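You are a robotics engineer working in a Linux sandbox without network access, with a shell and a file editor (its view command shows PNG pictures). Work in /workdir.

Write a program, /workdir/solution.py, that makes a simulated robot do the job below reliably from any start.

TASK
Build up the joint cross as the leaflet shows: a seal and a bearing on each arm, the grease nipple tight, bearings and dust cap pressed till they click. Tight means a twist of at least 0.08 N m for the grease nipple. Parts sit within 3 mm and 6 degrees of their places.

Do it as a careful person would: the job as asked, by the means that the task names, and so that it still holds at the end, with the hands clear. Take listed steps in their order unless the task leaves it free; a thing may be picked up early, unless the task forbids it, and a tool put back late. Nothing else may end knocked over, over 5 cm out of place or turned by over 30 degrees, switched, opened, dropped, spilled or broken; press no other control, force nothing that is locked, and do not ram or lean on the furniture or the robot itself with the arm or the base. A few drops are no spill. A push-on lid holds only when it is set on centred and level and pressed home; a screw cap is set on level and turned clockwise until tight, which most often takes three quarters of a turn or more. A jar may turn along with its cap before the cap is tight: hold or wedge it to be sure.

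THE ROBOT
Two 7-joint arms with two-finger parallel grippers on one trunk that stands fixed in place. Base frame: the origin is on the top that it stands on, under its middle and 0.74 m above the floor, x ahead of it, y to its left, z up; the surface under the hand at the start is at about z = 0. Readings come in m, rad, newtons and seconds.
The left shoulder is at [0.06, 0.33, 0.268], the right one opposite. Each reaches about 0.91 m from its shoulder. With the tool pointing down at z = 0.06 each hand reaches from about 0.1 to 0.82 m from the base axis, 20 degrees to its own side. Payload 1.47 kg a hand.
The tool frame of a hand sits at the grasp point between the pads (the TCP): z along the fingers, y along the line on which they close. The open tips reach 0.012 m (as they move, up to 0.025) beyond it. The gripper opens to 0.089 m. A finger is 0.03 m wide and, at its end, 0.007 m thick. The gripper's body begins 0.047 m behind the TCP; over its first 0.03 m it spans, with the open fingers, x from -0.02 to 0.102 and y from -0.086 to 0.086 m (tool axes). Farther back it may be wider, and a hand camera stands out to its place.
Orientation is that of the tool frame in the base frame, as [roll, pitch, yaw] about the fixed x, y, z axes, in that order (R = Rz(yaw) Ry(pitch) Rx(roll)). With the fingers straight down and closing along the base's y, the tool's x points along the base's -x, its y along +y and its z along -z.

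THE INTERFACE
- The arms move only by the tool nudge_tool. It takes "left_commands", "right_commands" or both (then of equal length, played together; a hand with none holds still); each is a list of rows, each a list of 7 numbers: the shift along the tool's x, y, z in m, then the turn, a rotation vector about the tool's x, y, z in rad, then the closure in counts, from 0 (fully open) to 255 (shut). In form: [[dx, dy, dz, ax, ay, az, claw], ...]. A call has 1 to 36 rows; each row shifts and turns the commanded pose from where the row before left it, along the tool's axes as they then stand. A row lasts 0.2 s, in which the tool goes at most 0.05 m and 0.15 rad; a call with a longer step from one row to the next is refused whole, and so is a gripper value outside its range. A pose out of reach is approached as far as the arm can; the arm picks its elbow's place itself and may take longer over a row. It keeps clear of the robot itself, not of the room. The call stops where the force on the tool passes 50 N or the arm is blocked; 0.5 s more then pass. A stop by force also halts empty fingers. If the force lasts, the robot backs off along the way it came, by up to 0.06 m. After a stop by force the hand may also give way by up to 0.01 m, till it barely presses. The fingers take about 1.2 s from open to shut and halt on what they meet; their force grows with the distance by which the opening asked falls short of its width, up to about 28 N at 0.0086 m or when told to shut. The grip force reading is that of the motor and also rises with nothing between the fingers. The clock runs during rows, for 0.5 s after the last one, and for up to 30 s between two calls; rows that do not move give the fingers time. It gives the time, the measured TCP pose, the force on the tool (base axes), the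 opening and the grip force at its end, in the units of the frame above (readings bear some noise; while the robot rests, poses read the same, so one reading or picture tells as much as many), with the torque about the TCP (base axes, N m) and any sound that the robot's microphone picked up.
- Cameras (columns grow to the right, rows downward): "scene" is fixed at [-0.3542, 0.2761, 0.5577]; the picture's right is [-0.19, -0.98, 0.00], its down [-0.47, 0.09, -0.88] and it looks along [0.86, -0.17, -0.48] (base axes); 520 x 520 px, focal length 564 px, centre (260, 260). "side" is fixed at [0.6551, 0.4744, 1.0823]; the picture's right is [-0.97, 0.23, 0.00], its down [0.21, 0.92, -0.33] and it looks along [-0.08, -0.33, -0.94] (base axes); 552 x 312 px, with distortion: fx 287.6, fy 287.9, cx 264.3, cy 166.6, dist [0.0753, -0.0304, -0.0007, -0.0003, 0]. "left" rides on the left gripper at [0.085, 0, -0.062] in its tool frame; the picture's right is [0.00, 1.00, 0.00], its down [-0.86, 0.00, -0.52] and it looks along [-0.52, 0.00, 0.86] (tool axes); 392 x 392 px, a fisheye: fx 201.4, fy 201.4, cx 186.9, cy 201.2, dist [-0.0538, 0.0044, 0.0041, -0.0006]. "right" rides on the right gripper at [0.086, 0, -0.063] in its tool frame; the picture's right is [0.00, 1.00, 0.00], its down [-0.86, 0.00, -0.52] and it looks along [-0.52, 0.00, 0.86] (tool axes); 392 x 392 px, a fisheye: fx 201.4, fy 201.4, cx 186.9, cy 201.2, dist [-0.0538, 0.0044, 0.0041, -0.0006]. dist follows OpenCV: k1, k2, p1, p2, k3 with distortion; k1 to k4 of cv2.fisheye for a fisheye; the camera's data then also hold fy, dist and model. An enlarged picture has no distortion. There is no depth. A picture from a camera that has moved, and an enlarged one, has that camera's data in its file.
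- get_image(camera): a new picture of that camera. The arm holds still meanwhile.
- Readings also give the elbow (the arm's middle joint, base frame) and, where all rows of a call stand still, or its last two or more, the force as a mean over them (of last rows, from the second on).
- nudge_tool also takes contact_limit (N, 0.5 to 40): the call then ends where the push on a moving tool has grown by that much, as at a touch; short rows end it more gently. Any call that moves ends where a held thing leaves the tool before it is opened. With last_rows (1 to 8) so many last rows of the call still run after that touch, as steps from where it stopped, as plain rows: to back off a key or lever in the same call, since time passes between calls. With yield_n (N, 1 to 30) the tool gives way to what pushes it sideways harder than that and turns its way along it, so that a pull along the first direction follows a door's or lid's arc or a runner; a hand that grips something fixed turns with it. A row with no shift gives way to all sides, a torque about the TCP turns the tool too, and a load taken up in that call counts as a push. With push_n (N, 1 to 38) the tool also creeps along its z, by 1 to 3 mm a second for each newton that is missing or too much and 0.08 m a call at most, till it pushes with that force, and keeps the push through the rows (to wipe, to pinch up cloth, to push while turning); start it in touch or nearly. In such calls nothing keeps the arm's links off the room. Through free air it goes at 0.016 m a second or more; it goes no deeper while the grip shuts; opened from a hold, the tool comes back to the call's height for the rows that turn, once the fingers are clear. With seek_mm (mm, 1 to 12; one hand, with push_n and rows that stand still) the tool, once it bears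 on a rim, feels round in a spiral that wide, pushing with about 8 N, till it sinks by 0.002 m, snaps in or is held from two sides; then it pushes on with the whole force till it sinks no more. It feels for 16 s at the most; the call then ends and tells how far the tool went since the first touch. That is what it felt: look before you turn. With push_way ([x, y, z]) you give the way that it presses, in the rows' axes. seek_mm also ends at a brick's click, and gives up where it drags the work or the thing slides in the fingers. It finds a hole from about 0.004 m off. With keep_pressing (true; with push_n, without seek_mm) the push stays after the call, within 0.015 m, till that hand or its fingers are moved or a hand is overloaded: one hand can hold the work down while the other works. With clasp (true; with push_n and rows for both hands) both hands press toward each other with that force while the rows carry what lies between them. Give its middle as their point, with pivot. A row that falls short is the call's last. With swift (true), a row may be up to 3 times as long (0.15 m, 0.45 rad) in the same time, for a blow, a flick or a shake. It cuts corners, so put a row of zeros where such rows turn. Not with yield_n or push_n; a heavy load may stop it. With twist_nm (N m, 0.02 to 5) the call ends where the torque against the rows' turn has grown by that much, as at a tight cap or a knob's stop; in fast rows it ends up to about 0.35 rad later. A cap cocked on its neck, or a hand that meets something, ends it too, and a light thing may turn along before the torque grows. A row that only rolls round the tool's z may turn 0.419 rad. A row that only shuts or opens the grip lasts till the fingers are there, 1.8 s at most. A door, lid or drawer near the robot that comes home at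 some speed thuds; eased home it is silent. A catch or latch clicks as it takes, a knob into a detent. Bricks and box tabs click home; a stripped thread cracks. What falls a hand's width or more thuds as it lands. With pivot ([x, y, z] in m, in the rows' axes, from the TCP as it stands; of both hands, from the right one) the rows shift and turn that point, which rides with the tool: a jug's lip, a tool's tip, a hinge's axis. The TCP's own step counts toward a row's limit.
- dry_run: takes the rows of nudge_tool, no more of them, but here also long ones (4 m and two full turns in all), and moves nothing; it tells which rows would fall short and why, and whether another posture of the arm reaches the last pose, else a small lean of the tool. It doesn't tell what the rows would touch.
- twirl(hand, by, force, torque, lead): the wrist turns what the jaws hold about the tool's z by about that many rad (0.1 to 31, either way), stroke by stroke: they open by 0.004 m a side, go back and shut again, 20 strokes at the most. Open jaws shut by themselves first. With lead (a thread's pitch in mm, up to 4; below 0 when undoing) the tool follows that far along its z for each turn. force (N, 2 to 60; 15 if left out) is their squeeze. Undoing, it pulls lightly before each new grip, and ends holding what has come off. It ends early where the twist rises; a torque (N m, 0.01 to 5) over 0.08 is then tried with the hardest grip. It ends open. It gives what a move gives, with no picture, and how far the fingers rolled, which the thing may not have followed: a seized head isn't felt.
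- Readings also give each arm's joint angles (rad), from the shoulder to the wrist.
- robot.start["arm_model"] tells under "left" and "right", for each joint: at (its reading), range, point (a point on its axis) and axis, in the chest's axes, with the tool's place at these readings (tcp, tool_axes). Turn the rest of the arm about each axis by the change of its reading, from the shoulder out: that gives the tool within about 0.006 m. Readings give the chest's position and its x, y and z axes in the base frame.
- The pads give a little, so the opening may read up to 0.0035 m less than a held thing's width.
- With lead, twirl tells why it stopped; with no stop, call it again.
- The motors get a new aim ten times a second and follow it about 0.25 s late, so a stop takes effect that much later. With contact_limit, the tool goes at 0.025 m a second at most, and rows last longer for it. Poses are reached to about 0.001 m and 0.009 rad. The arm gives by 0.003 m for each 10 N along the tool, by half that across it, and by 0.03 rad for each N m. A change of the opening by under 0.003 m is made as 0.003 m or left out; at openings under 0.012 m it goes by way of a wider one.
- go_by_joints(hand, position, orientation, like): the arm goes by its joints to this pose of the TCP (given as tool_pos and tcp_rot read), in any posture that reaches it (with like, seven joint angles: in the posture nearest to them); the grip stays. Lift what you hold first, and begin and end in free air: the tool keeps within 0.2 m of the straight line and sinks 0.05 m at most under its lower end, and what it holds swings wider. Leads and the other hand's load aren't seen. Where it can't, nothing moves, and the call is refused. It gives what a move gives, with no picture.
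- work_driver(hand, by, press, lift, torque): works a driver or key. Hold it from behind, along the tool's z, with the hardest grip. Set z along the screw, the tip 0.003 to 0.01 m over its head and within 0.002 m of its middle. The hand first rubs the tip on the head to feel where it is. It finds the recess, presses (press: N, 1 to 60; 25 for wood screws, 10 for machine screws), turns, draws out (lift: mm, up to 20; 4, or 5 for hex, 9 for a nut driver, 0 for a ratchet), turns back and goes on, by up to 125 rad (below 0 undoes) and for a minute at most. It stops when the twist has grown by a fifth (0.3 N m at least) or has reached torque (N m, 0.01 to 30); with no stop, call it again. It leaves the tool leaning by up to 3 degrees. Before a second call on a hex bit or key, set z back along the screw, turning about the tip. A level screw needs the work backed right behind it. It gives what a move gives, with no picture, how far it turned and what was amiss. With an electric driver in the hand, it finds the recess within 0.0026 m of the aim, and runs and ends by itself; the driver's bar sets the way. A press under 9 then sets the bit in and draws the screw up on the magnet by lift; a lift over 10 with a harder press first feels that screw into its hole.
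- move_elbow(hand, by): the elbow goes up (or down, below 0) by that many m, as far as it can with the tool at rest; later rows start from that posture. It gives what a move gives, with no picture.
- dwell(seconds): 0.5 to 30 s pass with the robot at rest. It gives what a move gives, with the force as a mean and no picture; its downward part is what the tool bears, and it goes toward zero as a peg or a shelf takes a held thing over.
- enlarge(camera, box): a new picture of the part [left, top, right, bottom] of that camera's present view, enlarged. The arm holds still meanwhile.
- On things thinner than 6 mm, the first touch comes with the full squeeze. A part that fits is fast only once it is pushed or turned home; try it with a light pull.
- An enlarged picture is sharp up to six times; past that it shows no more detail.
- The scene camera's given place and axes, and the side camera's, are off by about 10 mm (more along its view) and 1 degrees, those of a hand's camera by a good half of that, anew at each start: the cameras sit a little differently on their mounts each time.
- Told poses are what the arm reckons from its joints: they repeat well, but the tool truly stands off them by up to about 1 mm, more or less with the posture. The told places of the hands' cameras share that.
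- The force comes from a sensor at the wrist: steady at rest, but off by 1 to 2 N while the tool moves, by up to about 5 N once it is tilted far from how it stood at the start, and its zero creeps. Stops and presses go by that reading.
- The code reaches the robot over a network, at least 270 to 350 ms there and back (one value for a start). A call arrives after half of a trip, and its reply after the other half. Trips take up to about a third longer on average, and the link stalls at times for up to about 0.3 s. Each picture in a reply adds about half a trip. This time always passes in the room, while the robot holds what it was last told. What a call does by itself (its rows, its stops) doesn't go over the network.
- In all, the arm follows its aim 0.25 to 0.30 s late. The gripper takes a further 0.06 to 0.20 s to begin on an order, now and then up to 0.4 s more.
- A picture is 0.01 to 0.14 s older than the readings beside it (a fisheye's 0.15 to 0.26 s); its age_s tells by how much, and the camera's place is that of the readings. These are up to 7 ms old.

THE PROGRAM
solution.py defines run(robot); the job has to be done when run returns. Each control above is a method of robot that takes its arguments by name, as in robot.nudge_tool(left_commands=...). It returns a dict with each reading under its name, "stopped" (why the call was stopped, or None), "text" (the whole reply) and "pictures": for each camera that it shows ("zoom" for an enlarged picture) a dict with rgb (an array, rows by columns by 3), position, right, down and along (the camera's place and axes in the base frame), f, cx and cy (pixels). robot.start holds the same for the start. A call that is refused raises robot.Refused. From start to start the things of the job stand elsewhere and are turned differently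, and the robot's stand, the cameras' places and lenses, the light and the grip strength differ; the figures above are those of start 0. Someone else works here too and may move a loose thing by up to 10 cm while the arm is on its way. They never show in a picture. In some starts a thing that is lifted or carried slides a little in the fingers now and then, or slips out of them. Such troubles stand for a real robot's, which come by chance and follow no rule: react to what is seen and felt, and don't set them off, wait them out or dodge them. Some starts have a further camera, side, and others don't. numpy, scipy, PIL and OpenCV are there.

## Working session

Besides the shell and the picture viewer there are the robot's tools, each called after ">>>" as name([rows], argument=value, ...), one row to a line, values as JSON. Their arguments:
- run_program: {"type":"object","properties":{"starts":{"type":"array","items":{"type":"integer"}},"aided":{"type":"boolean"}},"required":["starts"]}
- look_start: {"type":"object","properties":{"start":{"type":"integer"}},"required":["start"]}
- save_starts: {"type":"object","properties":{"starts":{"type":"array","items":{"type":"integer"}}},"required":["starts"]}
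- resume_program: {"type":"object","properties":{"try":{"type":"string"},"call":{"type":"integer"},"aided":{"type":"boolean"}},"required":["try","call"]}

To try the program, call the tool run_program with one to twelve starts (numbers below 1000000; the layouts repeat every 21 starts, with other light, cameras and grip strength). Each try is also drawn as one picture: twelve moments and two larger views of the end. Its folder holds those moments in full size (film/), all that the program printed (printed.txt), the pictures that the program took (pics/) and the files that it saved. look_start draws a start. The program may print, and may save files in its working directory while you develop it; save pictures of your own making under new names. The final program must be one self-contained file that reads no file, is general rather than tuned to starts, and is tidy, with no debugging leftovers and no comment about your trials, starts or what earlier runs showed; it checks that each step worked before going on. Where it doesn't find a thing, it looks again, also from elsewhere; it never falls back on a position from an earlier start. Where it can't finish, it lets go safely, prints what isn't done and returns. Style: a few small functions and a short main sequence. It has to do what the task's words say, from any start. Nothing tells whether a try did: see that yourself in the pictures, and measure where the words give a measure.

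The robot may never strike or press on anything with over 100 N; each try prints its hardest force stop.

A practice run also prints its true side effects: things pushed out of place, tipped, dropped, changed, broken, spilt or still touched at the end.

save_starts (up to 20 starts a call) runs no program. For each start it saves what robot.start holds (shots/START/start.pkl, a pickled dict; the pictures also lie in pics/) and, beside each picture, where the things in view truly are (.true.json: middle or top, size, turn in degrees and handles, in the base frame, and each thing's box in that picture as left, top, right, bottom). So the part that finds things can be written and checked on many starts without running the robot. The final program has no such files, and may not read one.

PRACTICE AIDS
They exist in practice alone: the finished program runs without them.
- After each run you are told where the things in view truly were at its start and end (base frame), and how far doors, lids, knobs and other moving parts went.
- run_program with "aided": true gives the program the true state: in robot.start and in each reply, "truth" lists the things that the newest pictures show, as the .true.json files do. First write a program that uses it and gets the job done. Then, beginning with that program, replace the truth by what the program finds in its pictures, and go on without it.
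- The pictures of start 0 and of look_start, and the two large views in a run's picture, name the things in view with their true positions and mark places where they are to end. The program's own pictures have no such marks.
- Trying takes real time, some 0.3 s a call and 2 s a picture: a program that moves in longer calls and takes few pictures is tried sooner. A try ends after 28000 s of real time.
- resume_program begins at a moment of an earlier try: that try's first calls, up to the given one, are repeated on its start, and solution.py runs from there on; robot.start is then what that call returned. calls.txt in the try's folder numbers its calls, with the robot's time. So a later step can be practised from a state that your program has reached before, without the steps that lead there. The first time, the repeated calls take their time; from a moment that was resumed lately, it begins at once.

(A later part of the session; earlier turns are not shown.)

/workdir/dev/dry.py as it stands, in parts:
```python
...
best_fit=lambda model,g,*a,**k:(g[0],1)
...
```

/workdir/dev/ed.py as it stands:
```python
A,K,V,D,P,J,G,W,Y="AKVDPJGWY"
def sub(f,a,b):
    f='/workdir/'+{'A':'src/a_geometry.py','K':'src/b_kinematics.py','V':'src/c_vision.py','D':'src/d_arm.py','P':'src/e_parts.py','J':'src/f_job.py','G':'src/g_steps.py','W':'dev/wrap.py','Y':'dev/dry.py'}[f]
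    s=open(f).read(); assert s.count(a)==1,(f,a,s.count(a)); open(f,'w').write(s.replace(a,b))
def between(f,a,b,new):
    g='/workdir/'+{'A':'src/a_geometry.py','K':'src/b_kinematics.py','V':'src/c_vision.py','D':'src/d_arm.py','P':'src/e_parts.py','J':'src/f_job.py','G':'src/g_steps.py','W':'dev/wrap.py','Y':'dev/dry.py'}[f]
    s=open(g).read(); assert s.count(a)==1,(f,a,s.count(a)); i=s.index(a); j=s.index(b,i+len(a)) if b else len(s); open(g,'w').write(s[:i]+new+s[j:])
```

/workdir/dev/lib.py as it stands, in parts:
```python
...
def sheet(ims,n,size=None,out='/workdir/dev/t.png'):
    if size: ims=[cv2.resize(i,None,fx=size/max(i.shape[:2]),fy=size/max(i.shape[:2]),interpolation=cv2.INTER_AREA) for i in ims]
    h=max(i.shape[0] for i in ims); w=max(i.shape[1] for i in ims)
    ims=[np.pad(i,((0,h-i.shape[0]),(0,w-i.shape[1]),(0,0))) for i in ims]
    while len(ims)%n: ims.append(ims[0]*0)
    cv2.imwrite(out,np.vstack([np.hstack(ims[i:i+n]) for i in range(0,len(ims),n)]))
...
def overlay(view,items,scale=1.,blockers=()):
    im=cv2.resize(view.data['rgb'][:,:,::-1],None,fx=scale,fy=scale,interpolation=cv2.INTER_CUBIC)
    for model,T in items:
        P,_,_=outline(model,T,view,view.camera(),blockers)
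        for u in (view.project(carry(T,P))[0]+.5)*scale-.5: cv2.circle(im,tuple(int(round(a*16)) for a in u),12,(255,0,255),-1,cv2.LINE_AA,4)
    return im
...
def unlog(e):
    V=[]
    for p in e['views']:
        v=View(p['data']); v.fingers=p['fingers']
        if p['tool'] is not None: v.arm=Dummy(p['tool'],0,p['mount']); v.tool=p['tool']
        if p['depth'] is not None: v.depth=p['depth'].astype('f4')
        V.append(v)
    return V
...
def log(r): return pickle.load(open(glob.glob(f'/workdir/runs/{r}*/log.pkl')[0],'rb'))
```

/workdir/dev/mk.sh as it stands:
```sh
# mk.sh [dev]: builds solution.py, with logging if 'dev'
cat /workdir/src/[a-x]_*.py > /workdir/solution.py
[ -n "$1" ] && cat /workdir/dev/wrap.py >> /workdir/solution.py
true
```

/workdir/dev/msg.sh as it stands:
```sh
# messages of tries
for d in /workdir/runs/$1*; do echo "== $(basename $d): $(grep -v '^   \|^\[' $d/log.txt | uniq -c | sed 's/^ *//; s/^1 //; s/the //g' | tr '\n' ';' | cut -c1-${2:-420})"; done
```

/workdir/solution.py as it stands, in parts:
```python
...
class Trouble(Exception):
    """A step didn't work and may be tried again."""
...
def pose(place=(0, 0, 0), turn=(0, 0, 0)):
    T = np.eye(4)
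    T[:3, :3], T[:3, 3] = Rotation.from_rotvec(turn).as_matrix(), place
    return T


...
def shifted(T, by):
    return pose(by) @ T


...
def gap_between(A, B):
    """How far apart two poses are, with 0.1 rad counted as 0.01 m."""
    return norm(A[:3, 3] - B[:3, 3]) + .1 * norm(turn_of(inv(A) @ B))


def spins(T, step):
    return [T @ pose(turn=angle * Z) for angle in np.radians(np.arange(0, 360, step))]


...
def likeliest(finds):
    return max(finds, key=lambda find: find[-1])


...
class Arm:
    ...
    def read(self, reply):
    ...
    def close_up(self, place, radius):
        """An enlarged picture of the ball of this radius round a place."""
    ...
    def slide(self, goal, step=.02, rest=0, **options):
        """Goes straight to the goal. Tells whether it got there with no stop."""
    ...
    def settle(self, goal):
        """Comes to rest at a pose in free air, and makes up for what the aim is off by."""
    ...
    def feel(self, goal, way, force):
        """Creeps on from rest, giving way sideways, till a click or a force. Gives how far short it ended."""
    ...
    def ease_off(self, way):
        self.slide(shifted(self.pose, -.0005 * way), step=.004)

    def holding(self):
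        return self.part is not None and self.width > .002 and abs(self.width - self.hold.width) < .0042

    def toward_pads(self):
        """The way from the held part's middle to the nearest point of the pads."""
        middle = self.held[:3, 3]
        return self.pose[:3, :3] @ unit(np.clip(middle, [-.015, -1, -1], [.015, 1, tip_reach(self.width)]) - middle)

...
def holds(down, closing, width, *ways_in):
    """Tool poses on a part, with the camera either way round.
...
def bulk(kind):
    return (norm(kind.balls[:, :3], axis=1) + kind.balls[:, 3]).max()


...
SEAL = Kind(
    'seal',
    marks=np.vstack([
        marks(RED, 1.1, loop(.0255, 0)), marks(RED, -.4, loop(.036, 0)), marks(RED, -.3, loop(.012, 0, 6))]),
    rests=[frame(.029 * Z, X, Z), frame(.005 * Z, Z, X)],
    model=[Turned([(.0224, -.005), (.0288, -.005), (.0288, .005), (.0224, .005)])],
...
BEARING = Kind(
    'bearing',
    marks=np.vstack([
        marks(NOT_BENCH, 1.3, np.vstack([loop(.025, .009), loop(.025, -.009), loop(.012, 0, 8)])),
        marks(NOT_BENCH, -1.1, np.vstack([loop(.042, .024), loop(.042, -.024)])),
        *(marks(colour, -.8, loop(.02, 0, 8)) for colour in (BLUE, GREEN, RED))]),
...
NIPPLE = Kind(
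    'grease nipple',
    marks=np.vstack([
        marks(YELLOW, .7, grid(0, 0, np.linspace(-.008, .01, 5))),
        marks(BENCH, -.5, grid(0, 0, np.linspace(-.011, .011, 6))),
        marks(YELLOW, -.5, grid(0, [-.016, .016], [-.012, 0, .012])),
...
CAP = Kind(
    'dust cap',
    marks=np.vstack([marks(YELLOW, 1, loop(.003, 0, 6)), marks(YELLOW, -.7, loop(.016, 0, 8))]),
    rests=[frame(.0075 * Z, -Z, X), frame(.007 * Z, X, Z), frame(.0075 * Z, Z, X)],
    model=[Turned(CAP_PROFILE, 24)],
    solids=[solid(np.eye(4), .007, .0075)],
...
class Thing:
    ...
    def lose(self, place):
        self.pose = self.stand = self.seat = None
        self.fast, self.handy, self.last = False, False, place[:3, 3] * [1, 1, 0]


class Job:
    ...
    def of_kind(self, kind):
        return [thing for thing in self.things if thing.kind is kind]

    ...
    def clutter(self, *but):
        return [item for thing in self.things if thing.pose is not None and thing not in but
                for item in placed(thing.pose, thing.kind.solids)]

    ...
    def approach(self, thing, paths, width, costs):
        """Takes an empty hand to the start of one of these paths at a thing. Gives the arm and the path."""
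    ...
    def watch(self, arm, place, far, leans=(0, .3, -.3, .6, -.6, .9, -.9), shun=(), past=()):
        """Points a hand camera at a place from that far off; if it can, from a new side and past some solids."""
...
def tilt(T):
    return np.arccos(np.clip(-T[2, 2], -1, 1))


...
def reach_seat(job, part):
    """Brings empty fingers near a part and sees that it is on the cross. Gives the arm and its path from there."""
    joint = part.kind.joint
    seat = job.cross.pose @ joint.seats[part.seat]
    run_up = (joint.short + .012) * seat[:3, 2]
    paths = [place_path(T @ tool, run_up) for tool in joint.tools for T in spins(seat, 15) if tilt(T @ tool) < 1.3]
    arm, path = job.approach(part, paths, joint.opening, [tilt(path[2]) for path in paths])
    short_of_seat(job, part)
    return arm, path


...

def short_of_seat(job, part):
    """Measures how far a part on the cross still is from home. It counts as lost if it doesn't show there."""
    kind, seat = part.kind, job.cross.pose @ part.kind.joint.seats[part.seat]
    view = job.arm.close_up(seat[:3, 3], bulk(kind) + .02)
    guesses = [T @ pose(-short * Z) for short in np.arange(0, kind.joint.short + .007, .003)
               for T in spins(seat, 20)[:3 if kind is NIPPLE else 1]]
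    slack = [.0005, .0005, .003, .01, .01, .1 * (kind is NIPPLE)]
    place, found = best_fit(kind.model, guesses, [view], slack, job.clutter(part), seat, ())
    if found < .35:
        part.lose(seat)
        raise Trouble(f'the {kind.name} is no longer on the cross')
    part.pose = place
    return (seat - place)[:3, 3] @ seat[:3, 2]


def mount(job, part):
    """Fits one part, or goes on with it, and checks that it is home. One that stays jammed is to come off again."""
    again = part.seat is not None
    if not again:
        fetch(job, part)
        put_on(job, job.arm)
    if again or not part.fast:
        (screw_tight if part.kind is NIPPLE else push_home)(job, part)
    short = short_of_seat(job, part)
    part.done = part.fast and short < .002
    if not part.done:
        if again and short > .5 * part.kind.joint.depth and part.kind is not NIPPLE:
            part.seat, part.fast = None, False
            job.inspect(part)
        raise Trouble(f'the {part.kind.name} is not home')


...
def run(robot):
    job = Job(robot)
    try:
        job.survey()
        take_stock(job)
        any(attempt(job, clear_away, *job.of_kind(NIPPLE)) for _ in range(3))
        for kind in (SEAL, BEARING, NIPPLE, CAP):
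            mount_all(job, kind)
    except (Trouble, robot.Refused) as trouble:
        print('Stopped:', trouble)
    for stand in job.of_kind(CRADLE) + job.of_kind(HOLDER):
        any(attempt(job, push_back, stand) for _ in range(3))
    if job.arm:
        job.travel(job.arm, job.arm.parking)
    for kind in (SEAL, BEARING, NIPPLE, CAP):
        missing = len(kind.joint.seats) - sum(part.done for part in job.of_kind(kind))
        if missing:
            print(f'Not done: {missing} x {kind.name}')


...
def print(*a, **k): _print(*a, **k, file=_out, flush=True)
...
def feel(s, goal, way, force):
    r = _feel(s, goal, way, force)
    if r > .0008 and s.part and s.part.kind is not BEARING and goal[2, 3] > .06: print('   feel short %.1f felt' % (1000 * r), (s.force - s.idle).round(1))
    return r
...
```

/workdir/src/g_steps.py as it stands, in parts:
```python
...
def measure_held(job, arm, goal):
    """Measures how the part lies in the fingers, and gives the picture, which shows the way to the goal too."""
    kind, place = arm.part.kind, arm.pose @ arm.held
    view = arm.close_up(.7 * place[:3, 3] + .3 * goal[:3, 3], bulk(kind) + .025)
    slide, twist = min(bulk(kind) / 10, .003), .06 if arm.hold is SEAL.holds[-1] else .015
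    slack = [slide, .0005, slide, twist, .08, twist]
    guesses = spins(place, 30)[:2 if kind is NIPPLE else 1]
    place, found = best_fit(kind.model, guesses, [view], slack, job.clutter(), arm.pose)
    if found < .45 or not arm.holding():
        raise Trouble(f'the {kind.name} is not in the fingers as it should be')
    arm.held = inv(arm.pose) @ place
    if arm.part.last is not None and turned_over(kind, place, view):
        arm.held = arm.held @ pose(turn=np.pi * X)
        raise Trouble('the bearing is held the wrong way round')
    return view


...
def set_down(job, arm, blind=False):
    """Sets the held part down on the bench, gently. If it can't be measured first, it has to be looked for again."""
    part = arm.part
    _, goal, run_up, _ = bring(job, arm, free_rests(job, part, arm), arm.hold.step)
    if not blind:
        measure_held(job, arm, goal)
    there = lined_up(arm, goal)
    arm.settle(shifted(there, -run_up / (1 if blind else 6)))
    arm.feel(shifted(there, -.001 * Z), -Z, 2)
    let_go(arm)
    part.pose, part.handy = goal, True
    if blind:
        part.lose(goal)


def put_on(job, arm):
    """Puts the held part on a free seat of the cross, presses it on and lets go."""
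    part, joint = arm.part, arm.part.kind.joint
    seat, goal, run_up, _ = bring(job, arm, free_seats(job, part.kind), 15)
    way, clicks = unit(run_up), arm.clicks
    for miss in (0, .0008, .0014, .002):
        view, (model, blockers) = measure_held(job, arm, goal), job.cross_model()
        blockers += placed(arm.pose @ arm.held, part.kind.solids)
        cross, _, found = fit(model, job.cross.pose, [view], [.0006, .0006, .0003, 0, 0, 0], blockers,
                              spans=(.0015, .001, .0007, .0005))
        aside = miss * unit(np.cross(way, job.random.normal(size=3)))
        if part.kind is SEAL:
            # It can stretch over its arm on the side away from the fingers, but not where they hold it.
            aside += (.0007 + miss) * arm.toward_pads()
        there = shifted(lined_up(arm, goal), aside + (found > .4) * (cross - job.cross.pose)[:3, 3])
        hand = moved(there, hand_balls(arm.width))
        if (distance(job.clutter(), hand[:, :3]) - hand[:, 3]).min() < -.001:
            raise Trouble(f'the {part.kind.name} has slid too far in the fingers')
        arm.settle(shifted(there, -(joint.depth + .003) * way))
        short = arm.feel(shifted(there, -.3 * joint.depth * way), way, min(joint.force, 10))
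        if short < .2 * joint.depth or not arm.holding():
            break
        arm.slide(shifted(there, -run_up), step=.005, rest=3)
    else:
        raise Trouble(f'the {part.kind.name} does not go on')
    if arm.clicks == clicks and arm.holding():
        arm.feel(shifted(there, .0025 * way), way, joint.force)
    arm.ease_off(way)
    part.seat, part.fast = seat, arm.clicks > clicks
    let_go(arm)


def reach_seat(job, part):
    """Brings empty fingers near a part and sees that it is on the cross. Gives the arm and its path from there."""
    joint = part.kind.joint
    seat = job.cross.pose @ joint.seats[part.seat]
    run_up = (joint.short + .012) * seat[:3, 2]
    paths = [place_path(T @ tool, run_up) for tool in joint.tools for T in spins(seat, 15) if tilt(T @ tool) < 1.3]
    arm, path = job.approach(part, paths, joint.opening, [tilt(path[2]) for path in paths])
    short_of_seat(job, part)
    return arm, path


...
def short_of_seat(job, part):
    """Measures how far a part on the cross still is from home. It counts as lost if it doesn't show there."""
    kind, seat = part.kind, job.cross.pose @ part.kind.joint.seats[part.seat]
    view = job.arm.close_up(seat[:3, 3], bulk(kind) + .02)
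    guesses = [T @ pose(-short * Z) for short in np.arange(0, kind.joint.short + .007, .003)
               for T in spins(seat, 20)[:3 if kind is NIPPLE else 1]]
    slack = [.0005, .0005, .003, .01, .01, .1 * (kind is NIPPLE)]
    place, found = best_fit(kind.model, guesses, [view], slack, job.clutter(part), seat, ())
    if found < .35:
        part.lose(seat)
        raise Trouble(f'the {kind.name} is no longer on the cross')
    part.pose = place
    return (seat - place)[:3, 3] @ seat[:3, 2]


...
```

```bash
cd /workdir && export OMP_NUM_THREADS=1 && python3 - <<'E'
exec(open('dev/ed.py').read())
sub(G,".06 if arm.hold is SEAL.holds[-1] else .015",".05 if kind is SEAL else .015")
sub(G,'''def put_on(job, arm):''','''def press_on(arm, there, way):
    """Presses the held part on. Tells whether it went, and didn't catch on the rim or, like a seal, bend over it."""
    joint, clicks = arm.part.kind.joint, arm.clicks
    arm.settle(shifted(there, -(joint.depth + .003) * way))
    caught = arm.feel(shifted(there, -.3 * joint.depth * way), way, min(joint.force, 10)) > .2 * joint.depth
    if not caught and arm.clicks == clicks and arm.holding():
        short = arm.feel(shifted(there, .0025 * way), way, joint.force)
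        caught = arm.part.kind is SEAL and short > .0008
    return not (caught and arm.holding())


def put_on(job, arm):''')
between(G,'''        arm.settle(shifted(there, -(joint.depth + .003) * way))
        short =''','''        arm.slide(shifted(there, -run_up), step=.005, rest=3)''','''        if press_on(arm, there, way):
            break
''')
sub(G,'''    if arm.clicks == clicks and arm.holding():
        arm.feel(shifted(there, .0025 * way), way, joint.force)
    arm.ease_off(way)''','''    arm.ease_off(way)''')
sub(G,'''    part, joint = arm.part, arm.part.kind.joint
    seat, goal''','''    part = arm.part
    seat, goal''')
sub(G,"run_up = (joint.short + .012) * seat[:3, 2]","run_up = (joint.short + .016) * seat[:3, 2]")
between(G,'''    guesses = [T @ pose(-short * Z) for short in''','''    if found < .35:''','''    guesses = [T @ pose(-short * Z) for short in np.arange(0, kind.joint.short + .007, .003)
               for T in spins(seat, 20)[:3 if kind is NIPPLE else 1]]
    slack, blockers = np.array([.0005, .0005, .003, .01, .01, .1 * (kind is NIPPLE)]), job.clutter(part)
    place, found = best_fit(kind.model, guesses, [view], slack, blockers, seat, ())
    if found < .55:
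        cocked = best_fit(kind.model, guesses, [view], slack * [2, 2, 1, 12, 12, 1], blockers, seat, (1, 1.5))
        place, found = cocked if cocked[1] > max(found + .15, .55) else (place, found)
''')
E
sed -n '/^def press_on/,/^def reach_seat/p' src/g_steps.py; sh dev/mk.sh; awk 'length>120' solution.py; (python3 dev/dry.py 0 1 2 3 4 5 6 7 8 9 10 > /tmp/dry_a2.txt 2>&1 &) ; python3 dev/dry.py 11 12 13 14 15 16 17 18 19 20 > /tmp/dry_b2.txt 2>&1; sleep 30; diff <(cat /tmp/dry_a.txt /tmp/dry_b.txt | cut -d' ' -f1,7-) <(cat /tmp/dry_a2.txt /tmp/dry_b2.txt | cut -d' ' -f1,7-)
```

```text
def press_on(arm, there, way):
    """Presses the held part on. Tells whether it went, and didn't catch on the rim or, like a seal, bend over it."""
    joint, clicks = arm.part.kind.joint, arm.clicks
    arm.settle(shifted(there, -(joint.depth + .003) * way))
    caught = arm.feel(shifted(there, -.3 * joint.depth * way), way, min(joint.force, 10)) > .2 * joint.depth
    if not caught and arm.clicks == clicks and arm.holding():
        short = arm.feel(shifted(there, .0025 * way), way, joint.force)
        caught = arm.part.kind is SEAL and short > .0008
    return not (caught and arm.holding())


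def put_on(job, arm):
    """Puts the held part on a free seat of the cross, presses it on and lets go."""
    part = arm.part
    seat, goal, run_up, _ = bring(job, arm, free_seats(job, part.kind), 15)
    way, clicks = unit(run_up), arm.clicks
    for miss in (0, .0008, .0014, .002):
        view, (model, blockers) = measure_held(job, arm, goal), job.cross_model()
        blockers += placed(arm.pose @ arm.held, part.kind.solids)
        cross, _, found = fit(model, job.cross.pose, [view], [.0006, .0006, .0003, 0, 0, 0], blockers,
                              spans=(.0015, .001, .0007, .0005))
        aside = miss * unit(np.cross(way, job.random.normal(size=3)))
        if part.kind is SEAL:
            # It can stretch over its arm on the side away from the fingers, but not where they hold it.
            aside += (.0007 + miss) * arm.toward_pads()
        there = shifted(lined_up(arm, goal), aside + (found > .4) * (cross - job.cross.pose)[:3, 3])
        hand = moved(there, hand_balls(arm.width))
        if (distance(job.clutter(), hand[:, :3]) - hand[:, 3]).min() < -.001:
            raise Trouble(f'the {part.kind.name} has slid too far in the fingers')
        if press_on(arm, there, way):
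            break
        arm.slide(shifted(there, -run_up), step=.005, rest=3)
    else:
        raise Trouble(f'the {part.kind.name} does not go on')
    arm.ease_off(way)
    part.seat, part.fast = seat, arm.clicks > clicks
    let_go(arm)


def reach_seat(job, part):
14c14
< 13 Rg1/22>22 Rs0/0>0 Rs0/0>14 Rs0/0>0 Rs0/0>60 Rb0/27>27 Rb0/0>0 Rb0/0>15 Rb0/0>15 Rg0/5>84 twirl36 Rd0/22>22
---
> 13 Rg1/22>22 Rs0/0>0 Rs0/0>14 Rs0/0>0 Rs0/0>60 Rb0/27>27 Lb0/0>0 Lb0/15>15 Rb0/0>15 Rg0/5>84 twirl36 Rd0/22>22
```

```bash
cd /workdir && sh dev/mk.sh dev && python3 - <<'E'
s=open('/workdir/solution.py').read()
s=s.replace("caught = arm.part.kind is SEAL and short > .0008","caught = False").replace(".05 if kind is SEAL else .015",".015")
s=s.replace("for kind in (SEAL, BEARING, NIPPLE, CAP):\n            mount_all","for kind in (SEAL,):\n            mount_all")
open('/workdir/solution.py','w').write(s)
E
```

```text
(no output)
```

>>> run_program(starts=[98])

```text
start 98: the program ran to its end; ended at 470 s after 292 calls; force stops 0; side effects: none; picture: runs/039_start98/film.png
truly, at the start (base frame, m): red seal middle [0.17, -0.06, 0.037], turned -105.0 degrees; red seal middle [0.145, -0.157, 0.037], turned -105.0 degrees; red seal middle [0.156, 0.18, 0.037], turned -111.0 degrees; red seal middle [0.12, 0.087, 0.037], turned -111.0 degrees; needle bearing middle [0.243, -0.079, 0.038], turned -105.0 degrees; needle bearing middle [0.218, -0.176, 0.038], turned -105.0 degrees; needle bearing middle [0.226, 0.153, 0.038], turned -111.0 degrees; needle bearing middle [0.19, 0.06, 0.038], turned -111.0 degrees; grease nipple middle [0.261, -0.604, 0.009], turned 121.0 degrees; yellow dust cap middle [0.283, -0.496, 0.034], turned -23.0 degrees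; leaflet middle [0.55, -0.067, 0.133], turned -100.0 degrees; nipple holder middle [0.292, -0.474, 0.017], turned -113.0 degrees
truly, at the end (base frame, m): red seal middle [0.291, -0.294, 0.077], turned -45.0 degrees; red seal middle [0.291, -0.366, 0.077], turned -135.0 degrees; red seal middle [0.219, -0.294, 0.077], turned 45.0 degrees; red seal middle [0.219, -0.366, 0.077], turned 135.0 degrees; needle bearing middle [0.243, -0.079, 0.038], turned -105.0 degrees; needle bearing middle [0.218, -0.176, 0.038], turned -105.0 degrees; needle bearing middle [0.226, 0.153, 0.038], turned -111.0 degrees; needle bearing middle [0.19, 0.06, 0.038], turned -111.0 degrees; grease nipple middle [0.261, -0.604, 0.009], turned 121.0 degrees; yellow dust cap middle [0.283, -0.496, 0.034], turned -23.0 degrees
```

```bash
cd /workdir && grep -v "track\|   spot" runs/039_start98/log.txt | cut -c1-170 | sed -n '25,70p'
```

```text
[134 t229] push_home 
   #14 short_of_seat seal found 0.77 at [ 0.3012 -0.2846  0.0777] moved [ -0.3   0.3 -14.3] turn [-0.005  0.017 -0.   ] 
   call 140 nudge_tool   p [ 0.3308 -0.2623  0.0947] F [0.1, -0.6, 0.5] w 0.0451
   #15 short_of_seat seal found 0.66 at [ 0.2921 -0.2937  0.0779] moved [-0.1  0.3 -1.4] turn [0.001 0.009 0.   ] 
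[157 t261] mount ==== seal
   #18 sight seal found 0.80 at [0.1193 0.0871 0.037 ] moved [-0.6  0.3  0. ] turn [0.   0.   0.03] 
[163 t269] take right seal hold 0 tilt 0 aside 0.00 x 0.037
   call 165 nudge_tool   p [0.1067 0.0525 0.0589] F [0.1, -0.3, -0.1] w 0.0305
[168 t282] put_on w 0.0101
   #19 measure_held seal found 0.87 at [ 0.1881 -0.396   0.0782] moved [-0.2  0.2  0.1] turn [-0.008 -0.004  0.002] 
   #20 put_on cross found 0.67 at [ 0.2546 -0.3306  0.    ] moved [-0.5  0.1  0. ] turn [ 0.  0. -0.] 
[197 t322] push_home 
   #21 short_of_seat seal found 0.81 at [ 0.2087 -0.377   0.0777] moved [ -0.3   0.3 -14.4] turn [-0.001  0.013 -0.   ] 
   call 203 nudge_tool   p [ 0.1888 -0.4088  0.0941] F [-0.2, -0.4, 0.3] w 0.0451
   #22 short_of_seat seal found 0.81 at [ 0.2185 -0.367   0.0778] moved [-0.2  0.1 -0.5] turn [-0.005  0.011 -0.   ] 
[221 t356] mount ==== seal
   #25 sight seal found 0.79 at [0.1562 0.1804 0.037 ] moved [1.1 0.  0. ] turn [0.    0.    0.033] 
[229 t370] take right seal hold 0 tilt 0 aside 0.00 x 0.037
   call 233 nudge_tool   p [0.1688 0.215  0.0589] F [0.1, -0.1, -0.2] w 0.0305
[236 t386] put_on w 0.0101
   #26 measure_held seal found 0.88 at [ 0.1888 -0.2648  0.078 ] moved [-0.4  0.1  0.5] turn [-0.031 -0.003  0.004] 
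   #27 put_on cross found 0.67 at [ 0.2549 -0.3313  0.0002] moved [-0.1 -0.6  0.2] turn [ 0.  0. -0.] 
[262 t423] push_home 
   #28 short_of_seat seal found 0.77 at [ 0.2111 -0.2861  0.0777] moved [ -0.3  -0.1 -11.7] turn [ 0.002  0.011 -0.   ] 
   call 268 nudge_tool   p [ 0.1895 -0.2512  0.0939] F [-0.2, 0.2, 0.1] w 0.0451
   #29 short_of_seat seal found 0.70 at [ 0.2195 -0.2943  0.0777] moved [-0.3 -0.3  0.1] turn [0.004 0.01  0.   ] 
Not done: 4 x bearing
Not done: 1 x grease nipple
Not done: 1 x dust cap
END calls 292 t 469.7 cpu 34
```

```bash
cd /workdir && sh dev/mk.sh dev && python3 - <<'E'
s=open('/workdir/solution.py').read()
s=s.replace("    return not (caught and arm.holding())","    print('   caught', caught, (arm.idle - arm.force) @ way); return True")
s=s.replace("    if not caught and arm.clicks == clicks and arm.holding():","    if arm.clicks == clicks and arm.holding():")
s=s.replace("aside += (.0007 + miss) * arm.toward_pads()","aside += ([.002, .0026, .0032, .0038][sum(p.done for p in job.of_kind(SEAL))] if not part.failures else .0007) * arm.toward_pads()")
s=s.replace("for kind in (SEAL, BEARING, NIPPLE, CAP):\n            mount_all","for kind in (SEAL,):\n            mount_all")
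open('/workdir/solution.py','w').write(s)
E
```

```text
(no output)
```

>>> run_program(starts=[98,93])

```text
start 98: the program ran to its end; ended at 858 s after 527 calls; force stops 0; side effects: none; picture: runs/040_start98/film.png
truly, at the start (base frame, m): red seal middle [0.17, -0.06, 0.037], turned -105.0 degrees; red seal middle [0.145, -0.157, 0.037], turned -105.0 degrees; red seal middle [0.156, 0.18, 0.037], turned -111.0 degrees; red seal middle [0.12, 0.087, 0.037], turned -111.0 degrees; needle bearing middle [0.243, -0.079, 0.038], turned -105.0 degrees; needle bearing middle [0.218, -0.176, 0.038], turned -105.0 degrees; needle bearing middle [0.226, 0.153, 0.038], turned -111.0 degrees; needle bearing middle [0.19, 0.06, 0.038], turned -111.0 degrees; grease nipple middle [0.261, -0.604, 0.009], turned 121.0 degrees; yellow dust cap middle [0.283, -0.496, 0.034], turned -23.0 degrees; leaflet middle [0.55, -0.067, 0.133], turned -100.0 degrees; nipple holder middle [0.292, -0.474, 0.017], turned -113.0 degrees
truly, at the end (base frame, m): red seal middle [0.291, -0.294, 0.077], turned -45.0 degrees; red seal middle [0.291, -0.366, 0.077], turned -135.0 degrees; red seal middle [0.219, -0.366, 0.077], turned 135.0 degrees; red seal middle [0.219, -0.294, 0.077], turned 45.0 degrees; needle bearing middle [0.243, -0.079, 0.038], turned -105.0 degrees; needle bearing middle [0.218, -0.176, 0.038], turned -105.0 degrees; needle bearing middle [0.226, 0.153, 0.038], turned -111.0 degrees; needle bearing middle [0.19, 0.06, 0.038], turned -111.0 degrees; grease nipple middle [0.261, -0.604, 0.009], turned 121.0 degrees; yellow dust cap middle [0.283, -0.496, 0.034], turned -23.0 degrees

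start 93: the program ran to its end; ended at 818 s after 494 calls; force stops 0; side effects: none; picture: runs/040_start93/film.png
truly, at the start (base frame, m): red seal middle [0.628, 0.109, 0.037], turned 176.0 degrees; red seal middle [0.528, 0.116, 0.037], turned 176.0 degrees; red seal middle [0.876, 0.129, 0.037], turned -168.0 degrees; red seal middle [0.778, 0.109, 0.037], turned -168.0 degrees; needle bearing middle [0.622, 0.034, 0.038], turned 176.0 degrees; needle bearing middle [0.523, 0.041, 0.038], turned 176.0 degrees; needle bearing middle [0.891, 0.056, 0.038], turned -168.0 degrees; needle bearing middle [0.793, 0.035, 0.038], turned -168.0 degrees; grease nipple middle [0.466, -0.04, 0.009], turned 155.0 degrees; yellow dust cap middle [0.199, 0.157, 0.034], turned -119.0 degrees; nipple holder middle [0.22, 0.145, 0.017], turned 151.0 degrees; leaflet middle [0.62, -0.3, 0.133], turned 178.0 degrees
truly, at the end (base frame, m): red seal middle [0.406, 0.009, 0.077], turned -135.0 degrees; red seal middle [0.334, 0.009, 0.078], turned 135.0 degrees; red seal middle [0.406, 0.081, 0.078], turned -45.0 degrees; red seal middle [0.334, 0.081, 0.078], turned 45.0 degrees; needle bearing middle [0.622, 0.034, 0.038], turned 176.0 degrees; needle bearing middle [0.523, 0.041, 0.038], turned 176.0 degrees; needle bearing middle [0.891, 0.056, 0.038], turned -168.0 degrees; needle bearing middle [0.793, 0.035, 0.038], turned -168.0 degrees; grease nipple middle [0.191, -0.145, 0.009], turned 135.0 degrees; yellow dust cap middle [0.199, 0.157, 0.034], turned -119.0 degrees; bearing cradle middle [0.575, 0.073, 0.008], turned 176.0 degrees; nipple holder middle [0.22, 0.145, 0.017], turned 151.0 degrees; leaflet middle [0.62, -0.3, 0.133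], turned 178.0 degrees; bearing cradle middle [0.835, 0.08, 0.008], turned -168.0 degrees
```

```bash
cd /workdir && for s in 98 93; do grep "caught\|feel short\|short_of_seat\|^the\|====\|END" runs/040_start$s/log.txt | cut -c1-150 | head -40; done
```

```text
[30 t61] clear_away ====
[44 t81] mount ==== seal
the seal cannot be carried on
[58 t111] mount ==== seal
   caught False 0.07076222762317973
   #23 short_of_seat seal found 0.69 at [ 0.2996 -0.3749  0.0776] moved [ -0.4   0.2 -11.7] turn [-0.004  0.018  0.   ] 
   #24 short_of_seat seal found 0.76 at [ 0.2914 -0.3667  0.0777] moved [-0.3  0.3 -0.2] turn [-0.001  0.012  0.   ] 
[127 t221] mount ==== seal
   feel short 1.0 felt [ 6.   7.4 -2. ]
   caught True 9.475950304480017
   #30 short_of_seat seal found 0.41 at [ 0.3058 -0.2804  0.078 ] moved [  0.   -0.3 -20.5] turn [-0.004 -0.001  0.   ] 
   #31 short_of_seat seal found 0.81 at [ 0.3042 -0.2817  0.0777] moved [ -0.3  -0.2 -18.4] turn [-0.15   0.005 -0.   ] 
   #32 short_of_seat seal found 0.71 at [ 0.2916 -0.2941  0.0779] moved [-0.1 -0.  -0.8] turn [ 0.     0.011 -0.   ] 
[190 t313] mount ==== seal
   feel short 5.1 felt [-6.8 -5.9  1.6]
   feel short 11.8 felt [-6.8 -5.9  1.6]
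   caught True 8.97978961818095
   #38 short_of_seat seal found 0.32 at [ 0.2172 -0.3695  0.0776] moved [-0.4  0.6 -3.1] turn [-0.001  0.001 -0.   ] 
   #39 short_of_seat seal found 0.37 at [ 0.2169 -0.3706  0.0773] moved [-0.7  1.2 -4.2] turn [-0.08  -0.071 -0.   ] 
the seal is no longer on the cross
[237 t383] mount ==== seal
   caught False 0.9890210008508982
   #58 short_of_seat seal found 0.78 at [ 0.2115 -0.2865  0.0776] moved [ -0.4  -0.5 -11. ] turn [0.004 0.015 0.   ] 
   #59 short_of_seat seal found 0.71 at [ 0.2193 -0.2942  0.0776] moved [-0.4 -0.6 -0.1] turn [0.001 0.01  0.   ] 
[376 t613] mount ==== seal
   feel short 5.2 felt [-5.6 -5.9 -1.8]
   feel short 11.8 felt [-5.6 -5.9 -1.8]
   caught True 8.131880526108008
   #65 short_of_seat seal found 0.28 at [ 0.2206 -0.3667  0.0773] moved [-0.7  1.1  1.2] turn [-0.003  0.005 -0.   ] 
   #66 short_of_seat seal found 0.38 at [ 0.2174 -0.3703  0.0769] moved [-1.1  1.4 -3.6] turn [-0.076 -0.057  0.   ] 
the seal is no longer on the cross
[422 t684] mount ==== seal
   caught False 1.2716573648752125
   #75 short_of_seat seal found 0.78 at [ 0.2089 -0.3769  0.0778] moved [ -0.2  -0.  -14.3] turn [-0.006  0.016  0.   ] 
   #76 short_of_seat seal found 0.73 at [ 0.2185 -0.3671  0.0778] moved [-0.2 -0.1 -0.6] turn [-0.005  0.009  0.   ] 
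END calls 527 t 857.9 cpu 71
[24 t50] clear_away ====
[66 t118] mount ==== seal
   caught False 0.49275380135345576
   #9 short_of_seat seal found 0.77 at [ 0.3249 -0.0003  0.0778] moved [ -0.2   0.4 -13.1] turn [-0.     0.015 -0.   ] 
   #10 short_of_seat seal found 0.77 at [0.334  0.0085 0.0779] moved [-0.1  0.5 -0.4] turn [-0.001  0.008 -0.   ] 
[127 t210] mount ==== seal
   caught False 0.4237686166584153
   #16 short_of_seat seal found 0.74 at [ 0.4162 -0.0012  0.0776] moved [ -0.4   0.  -14.3] turn [-0.005  0.01  -0.   ] 
   #17 short_of_seat seal found 0.72 at [0.4065 0.0088 0.0776] moved [-0.4  0.3 -0.4] turn [ 0.002  0.01  -0.   ] 
[181 t294] mount ==== seal
   feel short 5.1 felt [ 6.4  5.  -1. ]
   feel short 11.8 felt [ 6.4  5.  -1. ]
   caught True 8.064418477544516
   #23 short_of_seat seal found 0.29 at [0.4084 0.0833 0.078 ] moved [-0.   0.1 -3. ] turn [ 0.    -0.001  0.   ] 
   #24 short_of_seat seal found 0.32 at [0.4091 0.0839 0.0778] moved [-0.2  0.  -4. ] turn [ 0.003 -0.059  0.   ] 
the seal is no longer on the cross
[219 t356] mount ==== seal
   caught False 0.28136236844865675
   #40 short_of_seat seal found 0.83 at [0.3249 0.0904 0.0777] moved [ -0.3   0.2 -13.1] turn [ 0.002 -0.007  0.   ] 
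   #41 short_of_seat seal found 0.80 at [0.3347 0.0808 0.0779] moved [-0.1  0.   0.7] turn [-0.001  0.005  0.   ] 
[354 t589] mount ==== seal
   feel short 7.9 felt [ 5.2  6.4 -0.1]
   feel short 14.6 felt [ 5.2  6.4 -0.1]
   caught True 8.199431594388145
   #47 short_of_seat seal found 0.33 at [0.4082 0.0829 0.078 ] moved [-0.   0.  -2.6] turn [ 0.  0. -0.] 
   #48 short_of_seat seal found 0.30 at [0.407  0.0828 0.0774] moved [-0.6  0.7 -1.7] turn [-0.062  0.007 -0.   ] 
the seal is no longer on the cross
[396 t656] mount ==== seal
   caught False 0.9209582968315488
   #65 short_of_seat seal found 0.79 at [0.4153 0.0908 0.0777] moved [ -0.3   0.6 -13.2] turn [-0.003  0.016 -0.   ] 
   #66 short_of_seat seal found 0.79 at [0.4065 0.0816 0.0778] moved [-0.2  0.3 -0.6] turn [-0.003  0.009 -0.   ] 
END calls 494 t 817.5 cpu 67
```

```bash
cd /workdir && python3 - <<'E'
import glob,re,collections,numpy as np
d=collections.defaultdict(list)
for f in sorted(glob.glob('runs/03[3678]*/log.txt')+glob.glob('runs/026*/log.txt')):
    if '038_start98' in f: continue
    for m in re.finditer(r'short_of_seat (.*) found (\S+)',open(f).read()): d[m.group(1)].append(float(m.group(2)))
for k,v in d.items(): print(k,len(v),np.sort(v)[:10],np.median(v))
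E
grep -h "dust cap is not home" -B4 -A3 runs/03[3678]*/log.txt | grep "short_of\|feel\|snap" | cut -c1-170
```

```text
seal 422 [0.43 0.65 0.65 0.66 0.66 0.66 0.66 0.66 0.66 0.67] 0.79
bearing 208 [0.67 0.69 0.7  0.72 0.72 0.72 0.72 0.73 0.73 0.73] 0.82
grease nipple 92 [0.52 0.53 0.54 0.54 0.55 0.55 0.55 0.56 0.56 0.56] 0.62
dust cap 50 [0.45 0.48 0.51 0.77 0.81 0.81 0.81 0.81 0.82 0.82] 0.895
   call 658 nudge_tool  {'heard': 'snap'} p [0.2733 0.0487 0.1542] F [-5.7, 3.5, 13.1] w 0.0135
   #79 short_of_seat dust cap found 0.45 at [0.2707 0.0454 0.1362] moved [-0.3  0.4 -5. ] turn [-0.001 -0.001  0.   ] 
   call 696 nudge_tool  {'heard': 'snap'} p [ 0.6778 -0.0905  0.1543] F [-3.6, -1.9, 11.5] w 0.0137
   feel short 2.1 felt [-4.2 -1.8 11.2] torque [-0.12  0.16 -0.07]
   #83 short_of_seat dust cap found 0.48 at [ 0.6802 -0.0949  0.1403] moved [ 0.1  0.8 -9.1] turn [ 0.002 -0.     0.   ] 
```

```bash
cd /workdir && export OMP_NUM_THREADS=1 && grep -H "short_of_seat dust cap found 0.[45]" -A8 runs/03[3678]*/log.txt runs/026*/log.txt | grep short_of | cut -c1-150; python3 - <<'E'
exec(open('dev/lib.py').read())
import re
ims=[]
for f in sorted(glob.glob('runs/03[3678]*/log.txt')+glob.glob('runs/026*/log.txt')):
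    for m in re.finditer(r'#(\d+) short_of_seat dust cap found 0.[45]',open(f).read()):
        e=log(f.split('/')[1])[int(m.group(1))]; v=unlog(e)[0]; ims.append(overlay(v,[(CAP.model,e['R'])],1.,e['blockers']))
sheet(ims,3)
E
```

```text
runs/033_start106/log.txt:   #79 short_of_seat dust cap found 0.45 at [0.2707 0.0454 0.1362] moved [-0.3  0.4 -5. ] turn [-0.001 -0.001  0.   ] 
runs/033_start106/log.txt-   #80 short_of_seat dust cap found 0.82 at [0.2701 0.0447 0.1311] moved [ 0.3 -0.3  0.1] turn [-0.001 -0.002  0.   ] 
runs/033_start106/log.txt-   #81 short_of_seat dust cap found 0.83 at [0.2702 0.0447 0.1316] moved [ 0.2 -0.3 -0.4] turn [-0.001 -0.002  0.   ] 
runs/036_start74/log.txt:   #83 short_of_seat dust cap found 0.48 at [ 0.6802 -0.0949  0.1403] moved [ 0.1  0.8 -9.1] turn [ 0.002 -0.     0.   ] 
runs/036_start74/log.txt-   #84 short_of_seat dust cap found 0.85 at [ 0.6803 -0.0943  0.131 ] moved [0.2 0.2 0.2] turn [ 0.002 -0.001  0.   ] 
runs/036_start74/log.txt-   #85 short_of_seat dust cap found 0.81 at [ 0.6803 -0.0943  0.131 ] moved [0.3 0.2 0.2] turn [ 0.001  0.001 -0.   ] 
runs/026_start57/log.txt:   #68 short_of_seat dust cap found 0.51 at [0.3696 0.045  0.1327] moved [-0.1  0.  -1.5] turn [ 0.001 -0.001  0.   ] 
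```

View /workdir/dev/t.png

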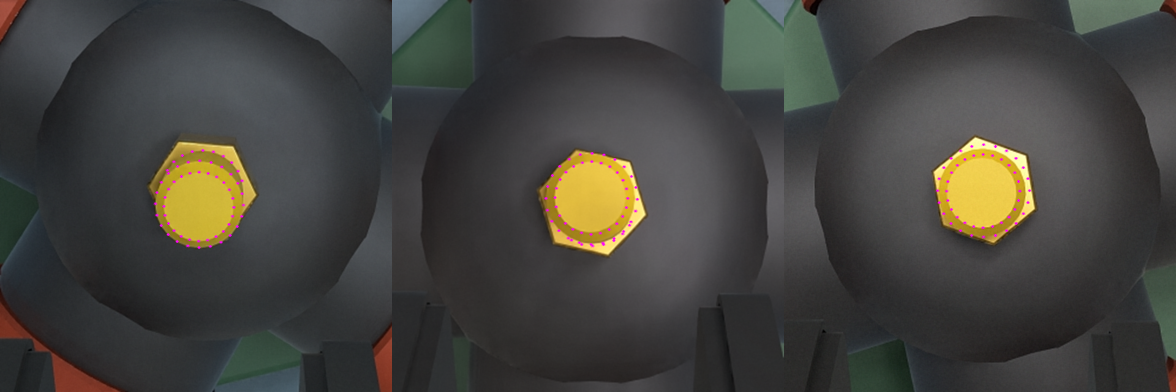

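```bash
cd /workdir && export OMP_NUM_THREADS=1 && python3 - <<'E'
exec(open('dev/ed.py').read())
sub(G,'''        short = arm.feel(shifted(there, .0025 * way), way, joint.force)
        caught = arm.part.kind is SEAL and short > .0008
''','''        arm.feel(shifted(there, .0025 * way), way, joint.force)
        caught = arm.part.kind is SEAL and (arm.idle - arm.force) @ way > 5
''')
between(G,'def short_of_seat(','def mount(','''def seen_on(job, part, seat):
    """Measures a part that is on a seat or on its way there, square or cocked: pose and share of the outline found."""
    kind, view = part.kind, job.arm.close_up(seat[:3, 3], bulk(part.kind) + .02)
    guesses = [T @ pose(-short * Z) for short in np.arange(0, kind.joint.short + .007, .003)
               for T in spins(seat, 20)[:3 if kind is NIPPLE else 1]]
    slack, blockers = np.array([.0005, .0005, .003, .01, .01, .1 * (kind is NIPPLE)]), job.clutter(part)
    square = best_fit(kind.model, guesses, [view], slack, blockers, seat, ())
    if square[1] < .55:
        cocked = best_fit(kind.model, guesses, [view], slack * [2, 2, 1, 12, 12, 1], blockers, seat, (1, 1.5))
        if cocked[1] > max(square[1] + .15, .55):
            return cocked
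    return square


def short_of_seat(job, part):
    """Measures how far a part on the cross is from home. It is lost if it doesn't show from another side either."""
    seat = job.cross.pose @ part.kind.joint.seats[part.seat]
    place, found = seen_on(job, part, seat)
    if found < .52:
        job.watch(job.arm, seat[:3, 3], .18, shun=[job.arm.pose], past=job.clutter(part))
        place, found = likeliest([(place, found), seen_on(job, part, seat)])
    if found < .42:
        part.lose(seat)
        raise Trouble(f'the {part.kind.name} is no longer on the cross')
    part.pose = place
    return (seat - place)[:3, 3] @ seat[:3, 2]


''')
sub(G,'''    arm, path = job.approach(part, paths, joint.opening, [tilt(path[2]) for path in paths])
    short_of_seat(job, part)
    return arm, path
''','''    costs = [tilt(path[2]) for path in paths]
    arm, path = job.approach(part, paths, joint.opening, costs)
    short_of_seat(job, part)
    return (arm, path) if gap_between(arm.pose, path[0]) < .02 else job.approach(part, paths, joint.opening, costs)
''')
E
sh dev/mk.sh; awk 'length>120' solution.py; sh dev/mk.sh dev; python3 - <<'E'
s=open('/workdir/solution.py').read()
s=s.replace("    if found < .52:\n        job.watch(job.arm, seat[:3, 3], .18, shun=[job.arm.pose], past=job.clutter(part))\n        place, found = likeliest([(place, found), seen_on(job, part, seat)])",
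"    if True:\n        job.watch(job.arm, seat[:3, 3], .18, shun=[job.arm.pose], past=job.clutter(part))\n        print('   second look'); place, found = seen_on(job, part, seat)")
assert 'second look' in s
open('/workdir/solution.py','w').write(s)
E
```

```text
(no output)
```

>>> run_program(starts=[95,96])

```text
start 95: the program ran to its end; ended at 1113 s after 608 calls; force stops 0; side effects: none; picture: runs/041_start95/film.png
truly, at the start (base frame, m): red seal middle [0.424, -0.035, 0.037], turned -28.0 degrees; red seal middle [0.513, -0.081, 0.037], turned -28.0 degrees; red seal middle [0.171, -0.158, 0.037], turned 11.0 degrees; red seal middle [0.269, -0.139, 0.037], turned 11.0 degrees; needle bearing middle [0.459, 0.032, 0.038], turned -28.0 degrees; needle bearing middle [0.547, -0.015, 0.038], turned -28.0 degrees; needle bearing middle [0.157, -0.084, 0.038], turned 11.0 degrees; needle bearing middle [0.255, -0.065, 0.038], turned 11.0 degrees; grease nipple middle [0.559, -0.162, 0.009], turned 84.0 degrees; yellow dust cap middle [0.891, -0.239, 0.034], turned 104.0 degrees; bearing cradle middle [0.487, -0.023, 0.008], turned -28.0 degrees; leaflet middle [0.573, 0.312, 0.133], turned 4.0 degrees; bearing cradle middle [0.212, -0.109, 0.008], turned 11.0 degrees
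truly, at the end (base frame, m): red seal middle [0.716, -0.131, 0.077], turned -135.0 degrees; red seal middle [0.644, -0.131, 0.077], turned 135.0 degrees; red seal middle [0.716, -0.059, 0.077], turned -45.0 degrees; red seal middle [0.644, -0.059, 0.077], turned 45.0 degrees; needle bearing middle [0.63, -0.045, 0.078], turned 45.0 degrees; needle bearing middle [0.73, -0.045, 0.078], turned -45.0 degrees; needle bearing middle [0.73, -0.144, 0.078], turned -135.0 degrees; needle bearing middle [0.63, -0.144, 0.078], turned 135.0 degrees; grease nipple middle [0.68, -0.095, 0.119], turned -177.0 degrees; yellow dust cap middle [0.68, -0.095, 0.131], turned 43.0 degrees; leaflet middle [0.573, 0.312, 0.133], turned 4.0 degrees

start 96: the program ran to its end; ended at 1153 s after 602 calls; force stops 0; side effects: none; picture: runs/041_start96/film.png
truly, at the start (base frame, m): red seal middle [0.114, -0.067, 0.037], turned -76.0 degrees; red seal middle [0.139, -0.163, 0.037], turned -76.0 degrees; red seal middle [0.117, 0.216, 0.037], turned -100.0 degrees; red seal middle [0.1, 0.118, 0.037], turned -100.0 degrees; needle bearing middle [0.187, -0.048, 0.038], turned -76.0 degrees; needle bearing middle [0.212, -0.145, 0.038], turned -76.0 degrees; needle bearing middle [0.191, 0.204, 0.038], turned -100.0 degrees; needle bearing middle [0.174, 0.105, 0.038], turned -100.0 degrees; grease nipple middle [0.262, -0.527, 0.009], turned 70.0 degrees; yellow dust cap middle [0.329, -0.582, 0.034], turned -1.0 degrees; leaflet middle [0.606, -0.184, 0.133], turned -90.0 degrees; nipple holder middle [0.329, -0.558, 0.017], turned -91.0 degrees
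truly, at the end (base frame, m): red seal middle [0.291, -0.294, 0.077], turned -45.0 degrees; red seal middle [0.291, -0.366, 0.077], turned -135.0 degrees; red seal middle [0.219, -0.294, 0.078], turned 45.0 degrees; red seal middle [0.219, -0.366, 0.077], turned 135.0 degrees; needle bearing middle [0.305, -0.38, 0.078], turned -135.0 degrees; needle bearing middle [0.305, -0.28, 0.078], turned -45.0 degrees; needle bearing middle [0.205, -0.38, 0.078], turned 135.0 degrees; needle bearing middle [0.205, -0.28, 0.078], turned 45.0 degrees; grease nipple middle [0.255, -0.33, 0.119], turned -179.0 degrees; yellow dust cap middle [0.255, -0.33, 0.131], turned -90.0 degrees
```

```bash
cd /workdir && sh dev/msg.sh 041; for s in 95 96; do grep -A1 "second look" runs/041_start$s/log.txt | grep seen_on | sed 's/.*seen_on//; s/ at .*moved//; s/turn.*//' | tr '\n' ';' | tr -s ' '; echo; done
```

```text
== 041_start95: END calls 608 t 1113.2 cpu 41;
== 041_start96: END calls 602 t 1152.9 cpu 44;
 seal found 0.94 [ 0.2 -0.1 -13.4] ; seal found 0.85 [0.1 0.1 0.2] ; seal found 1.00 [ -0.1 -0.3 -13.6] ; seal found 1.00 [ 0. -0. 0.3] ; seal found 0.83 [ -0.1 -0.4 -14.1] ; seal found 1.00 [ 0. -0.2 -0.1] ; seal found 1.00 [ -0.2 0.3 -14.3] ; seal found 0.89 [ 0. 0.1 -0.4] ; bearing found 0.84 [ 0. -0. -0.1] ; bearing found 0.70 [ 0. -0.3 -0.3] ; bearing found 0.82 [ 0. -0.4 -0.6] ; bearing found 0.75 [ 0.2 -0.1 -0.1] ; grease nipple found 0.62 [ 0. 0.3 -3.7] ; grease nipple found 0.57 [ 0.2 -0. 0.3] ; dust cap found 0.85 [-0.4 0. 0.1] ;
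 seal found 0.99 [ 0. -0.3 -13.7] ; seal found 1.00 [ 0.1 -0. 0. ] ; seal found 0.94 [ -0.1 -0.5 -13.5] ; seal found 0.77 [-0.5 -0.4 0.2] ; seal found 0.97 [ -0.1 0.3 -13.2] ; seal found 0.67 [-0.1 0.4 -1.1] ; seal found 0.88 [ -0.3 -0.4 -13.7] ; seal found 1.00 [-0.5 -0.6 -0. ] ; bearing found 0.81 [0.2 0. 0. ] ; bearing found 0.83 [ 0.2 0. -0.5] ; bearing found 0.80 [-0.2 -0.3 -0.3] ; bearing found 0.83 [-0.2 0.3 -0. ] ; grease nipple found 0.52 [ 0.1 0.3 -4.3] ; grease nipple found 0.50 [-0.1 -0.5 0.7] ; dust cap found 0.97 [-0.1 -0.2 -1.3] ;
```

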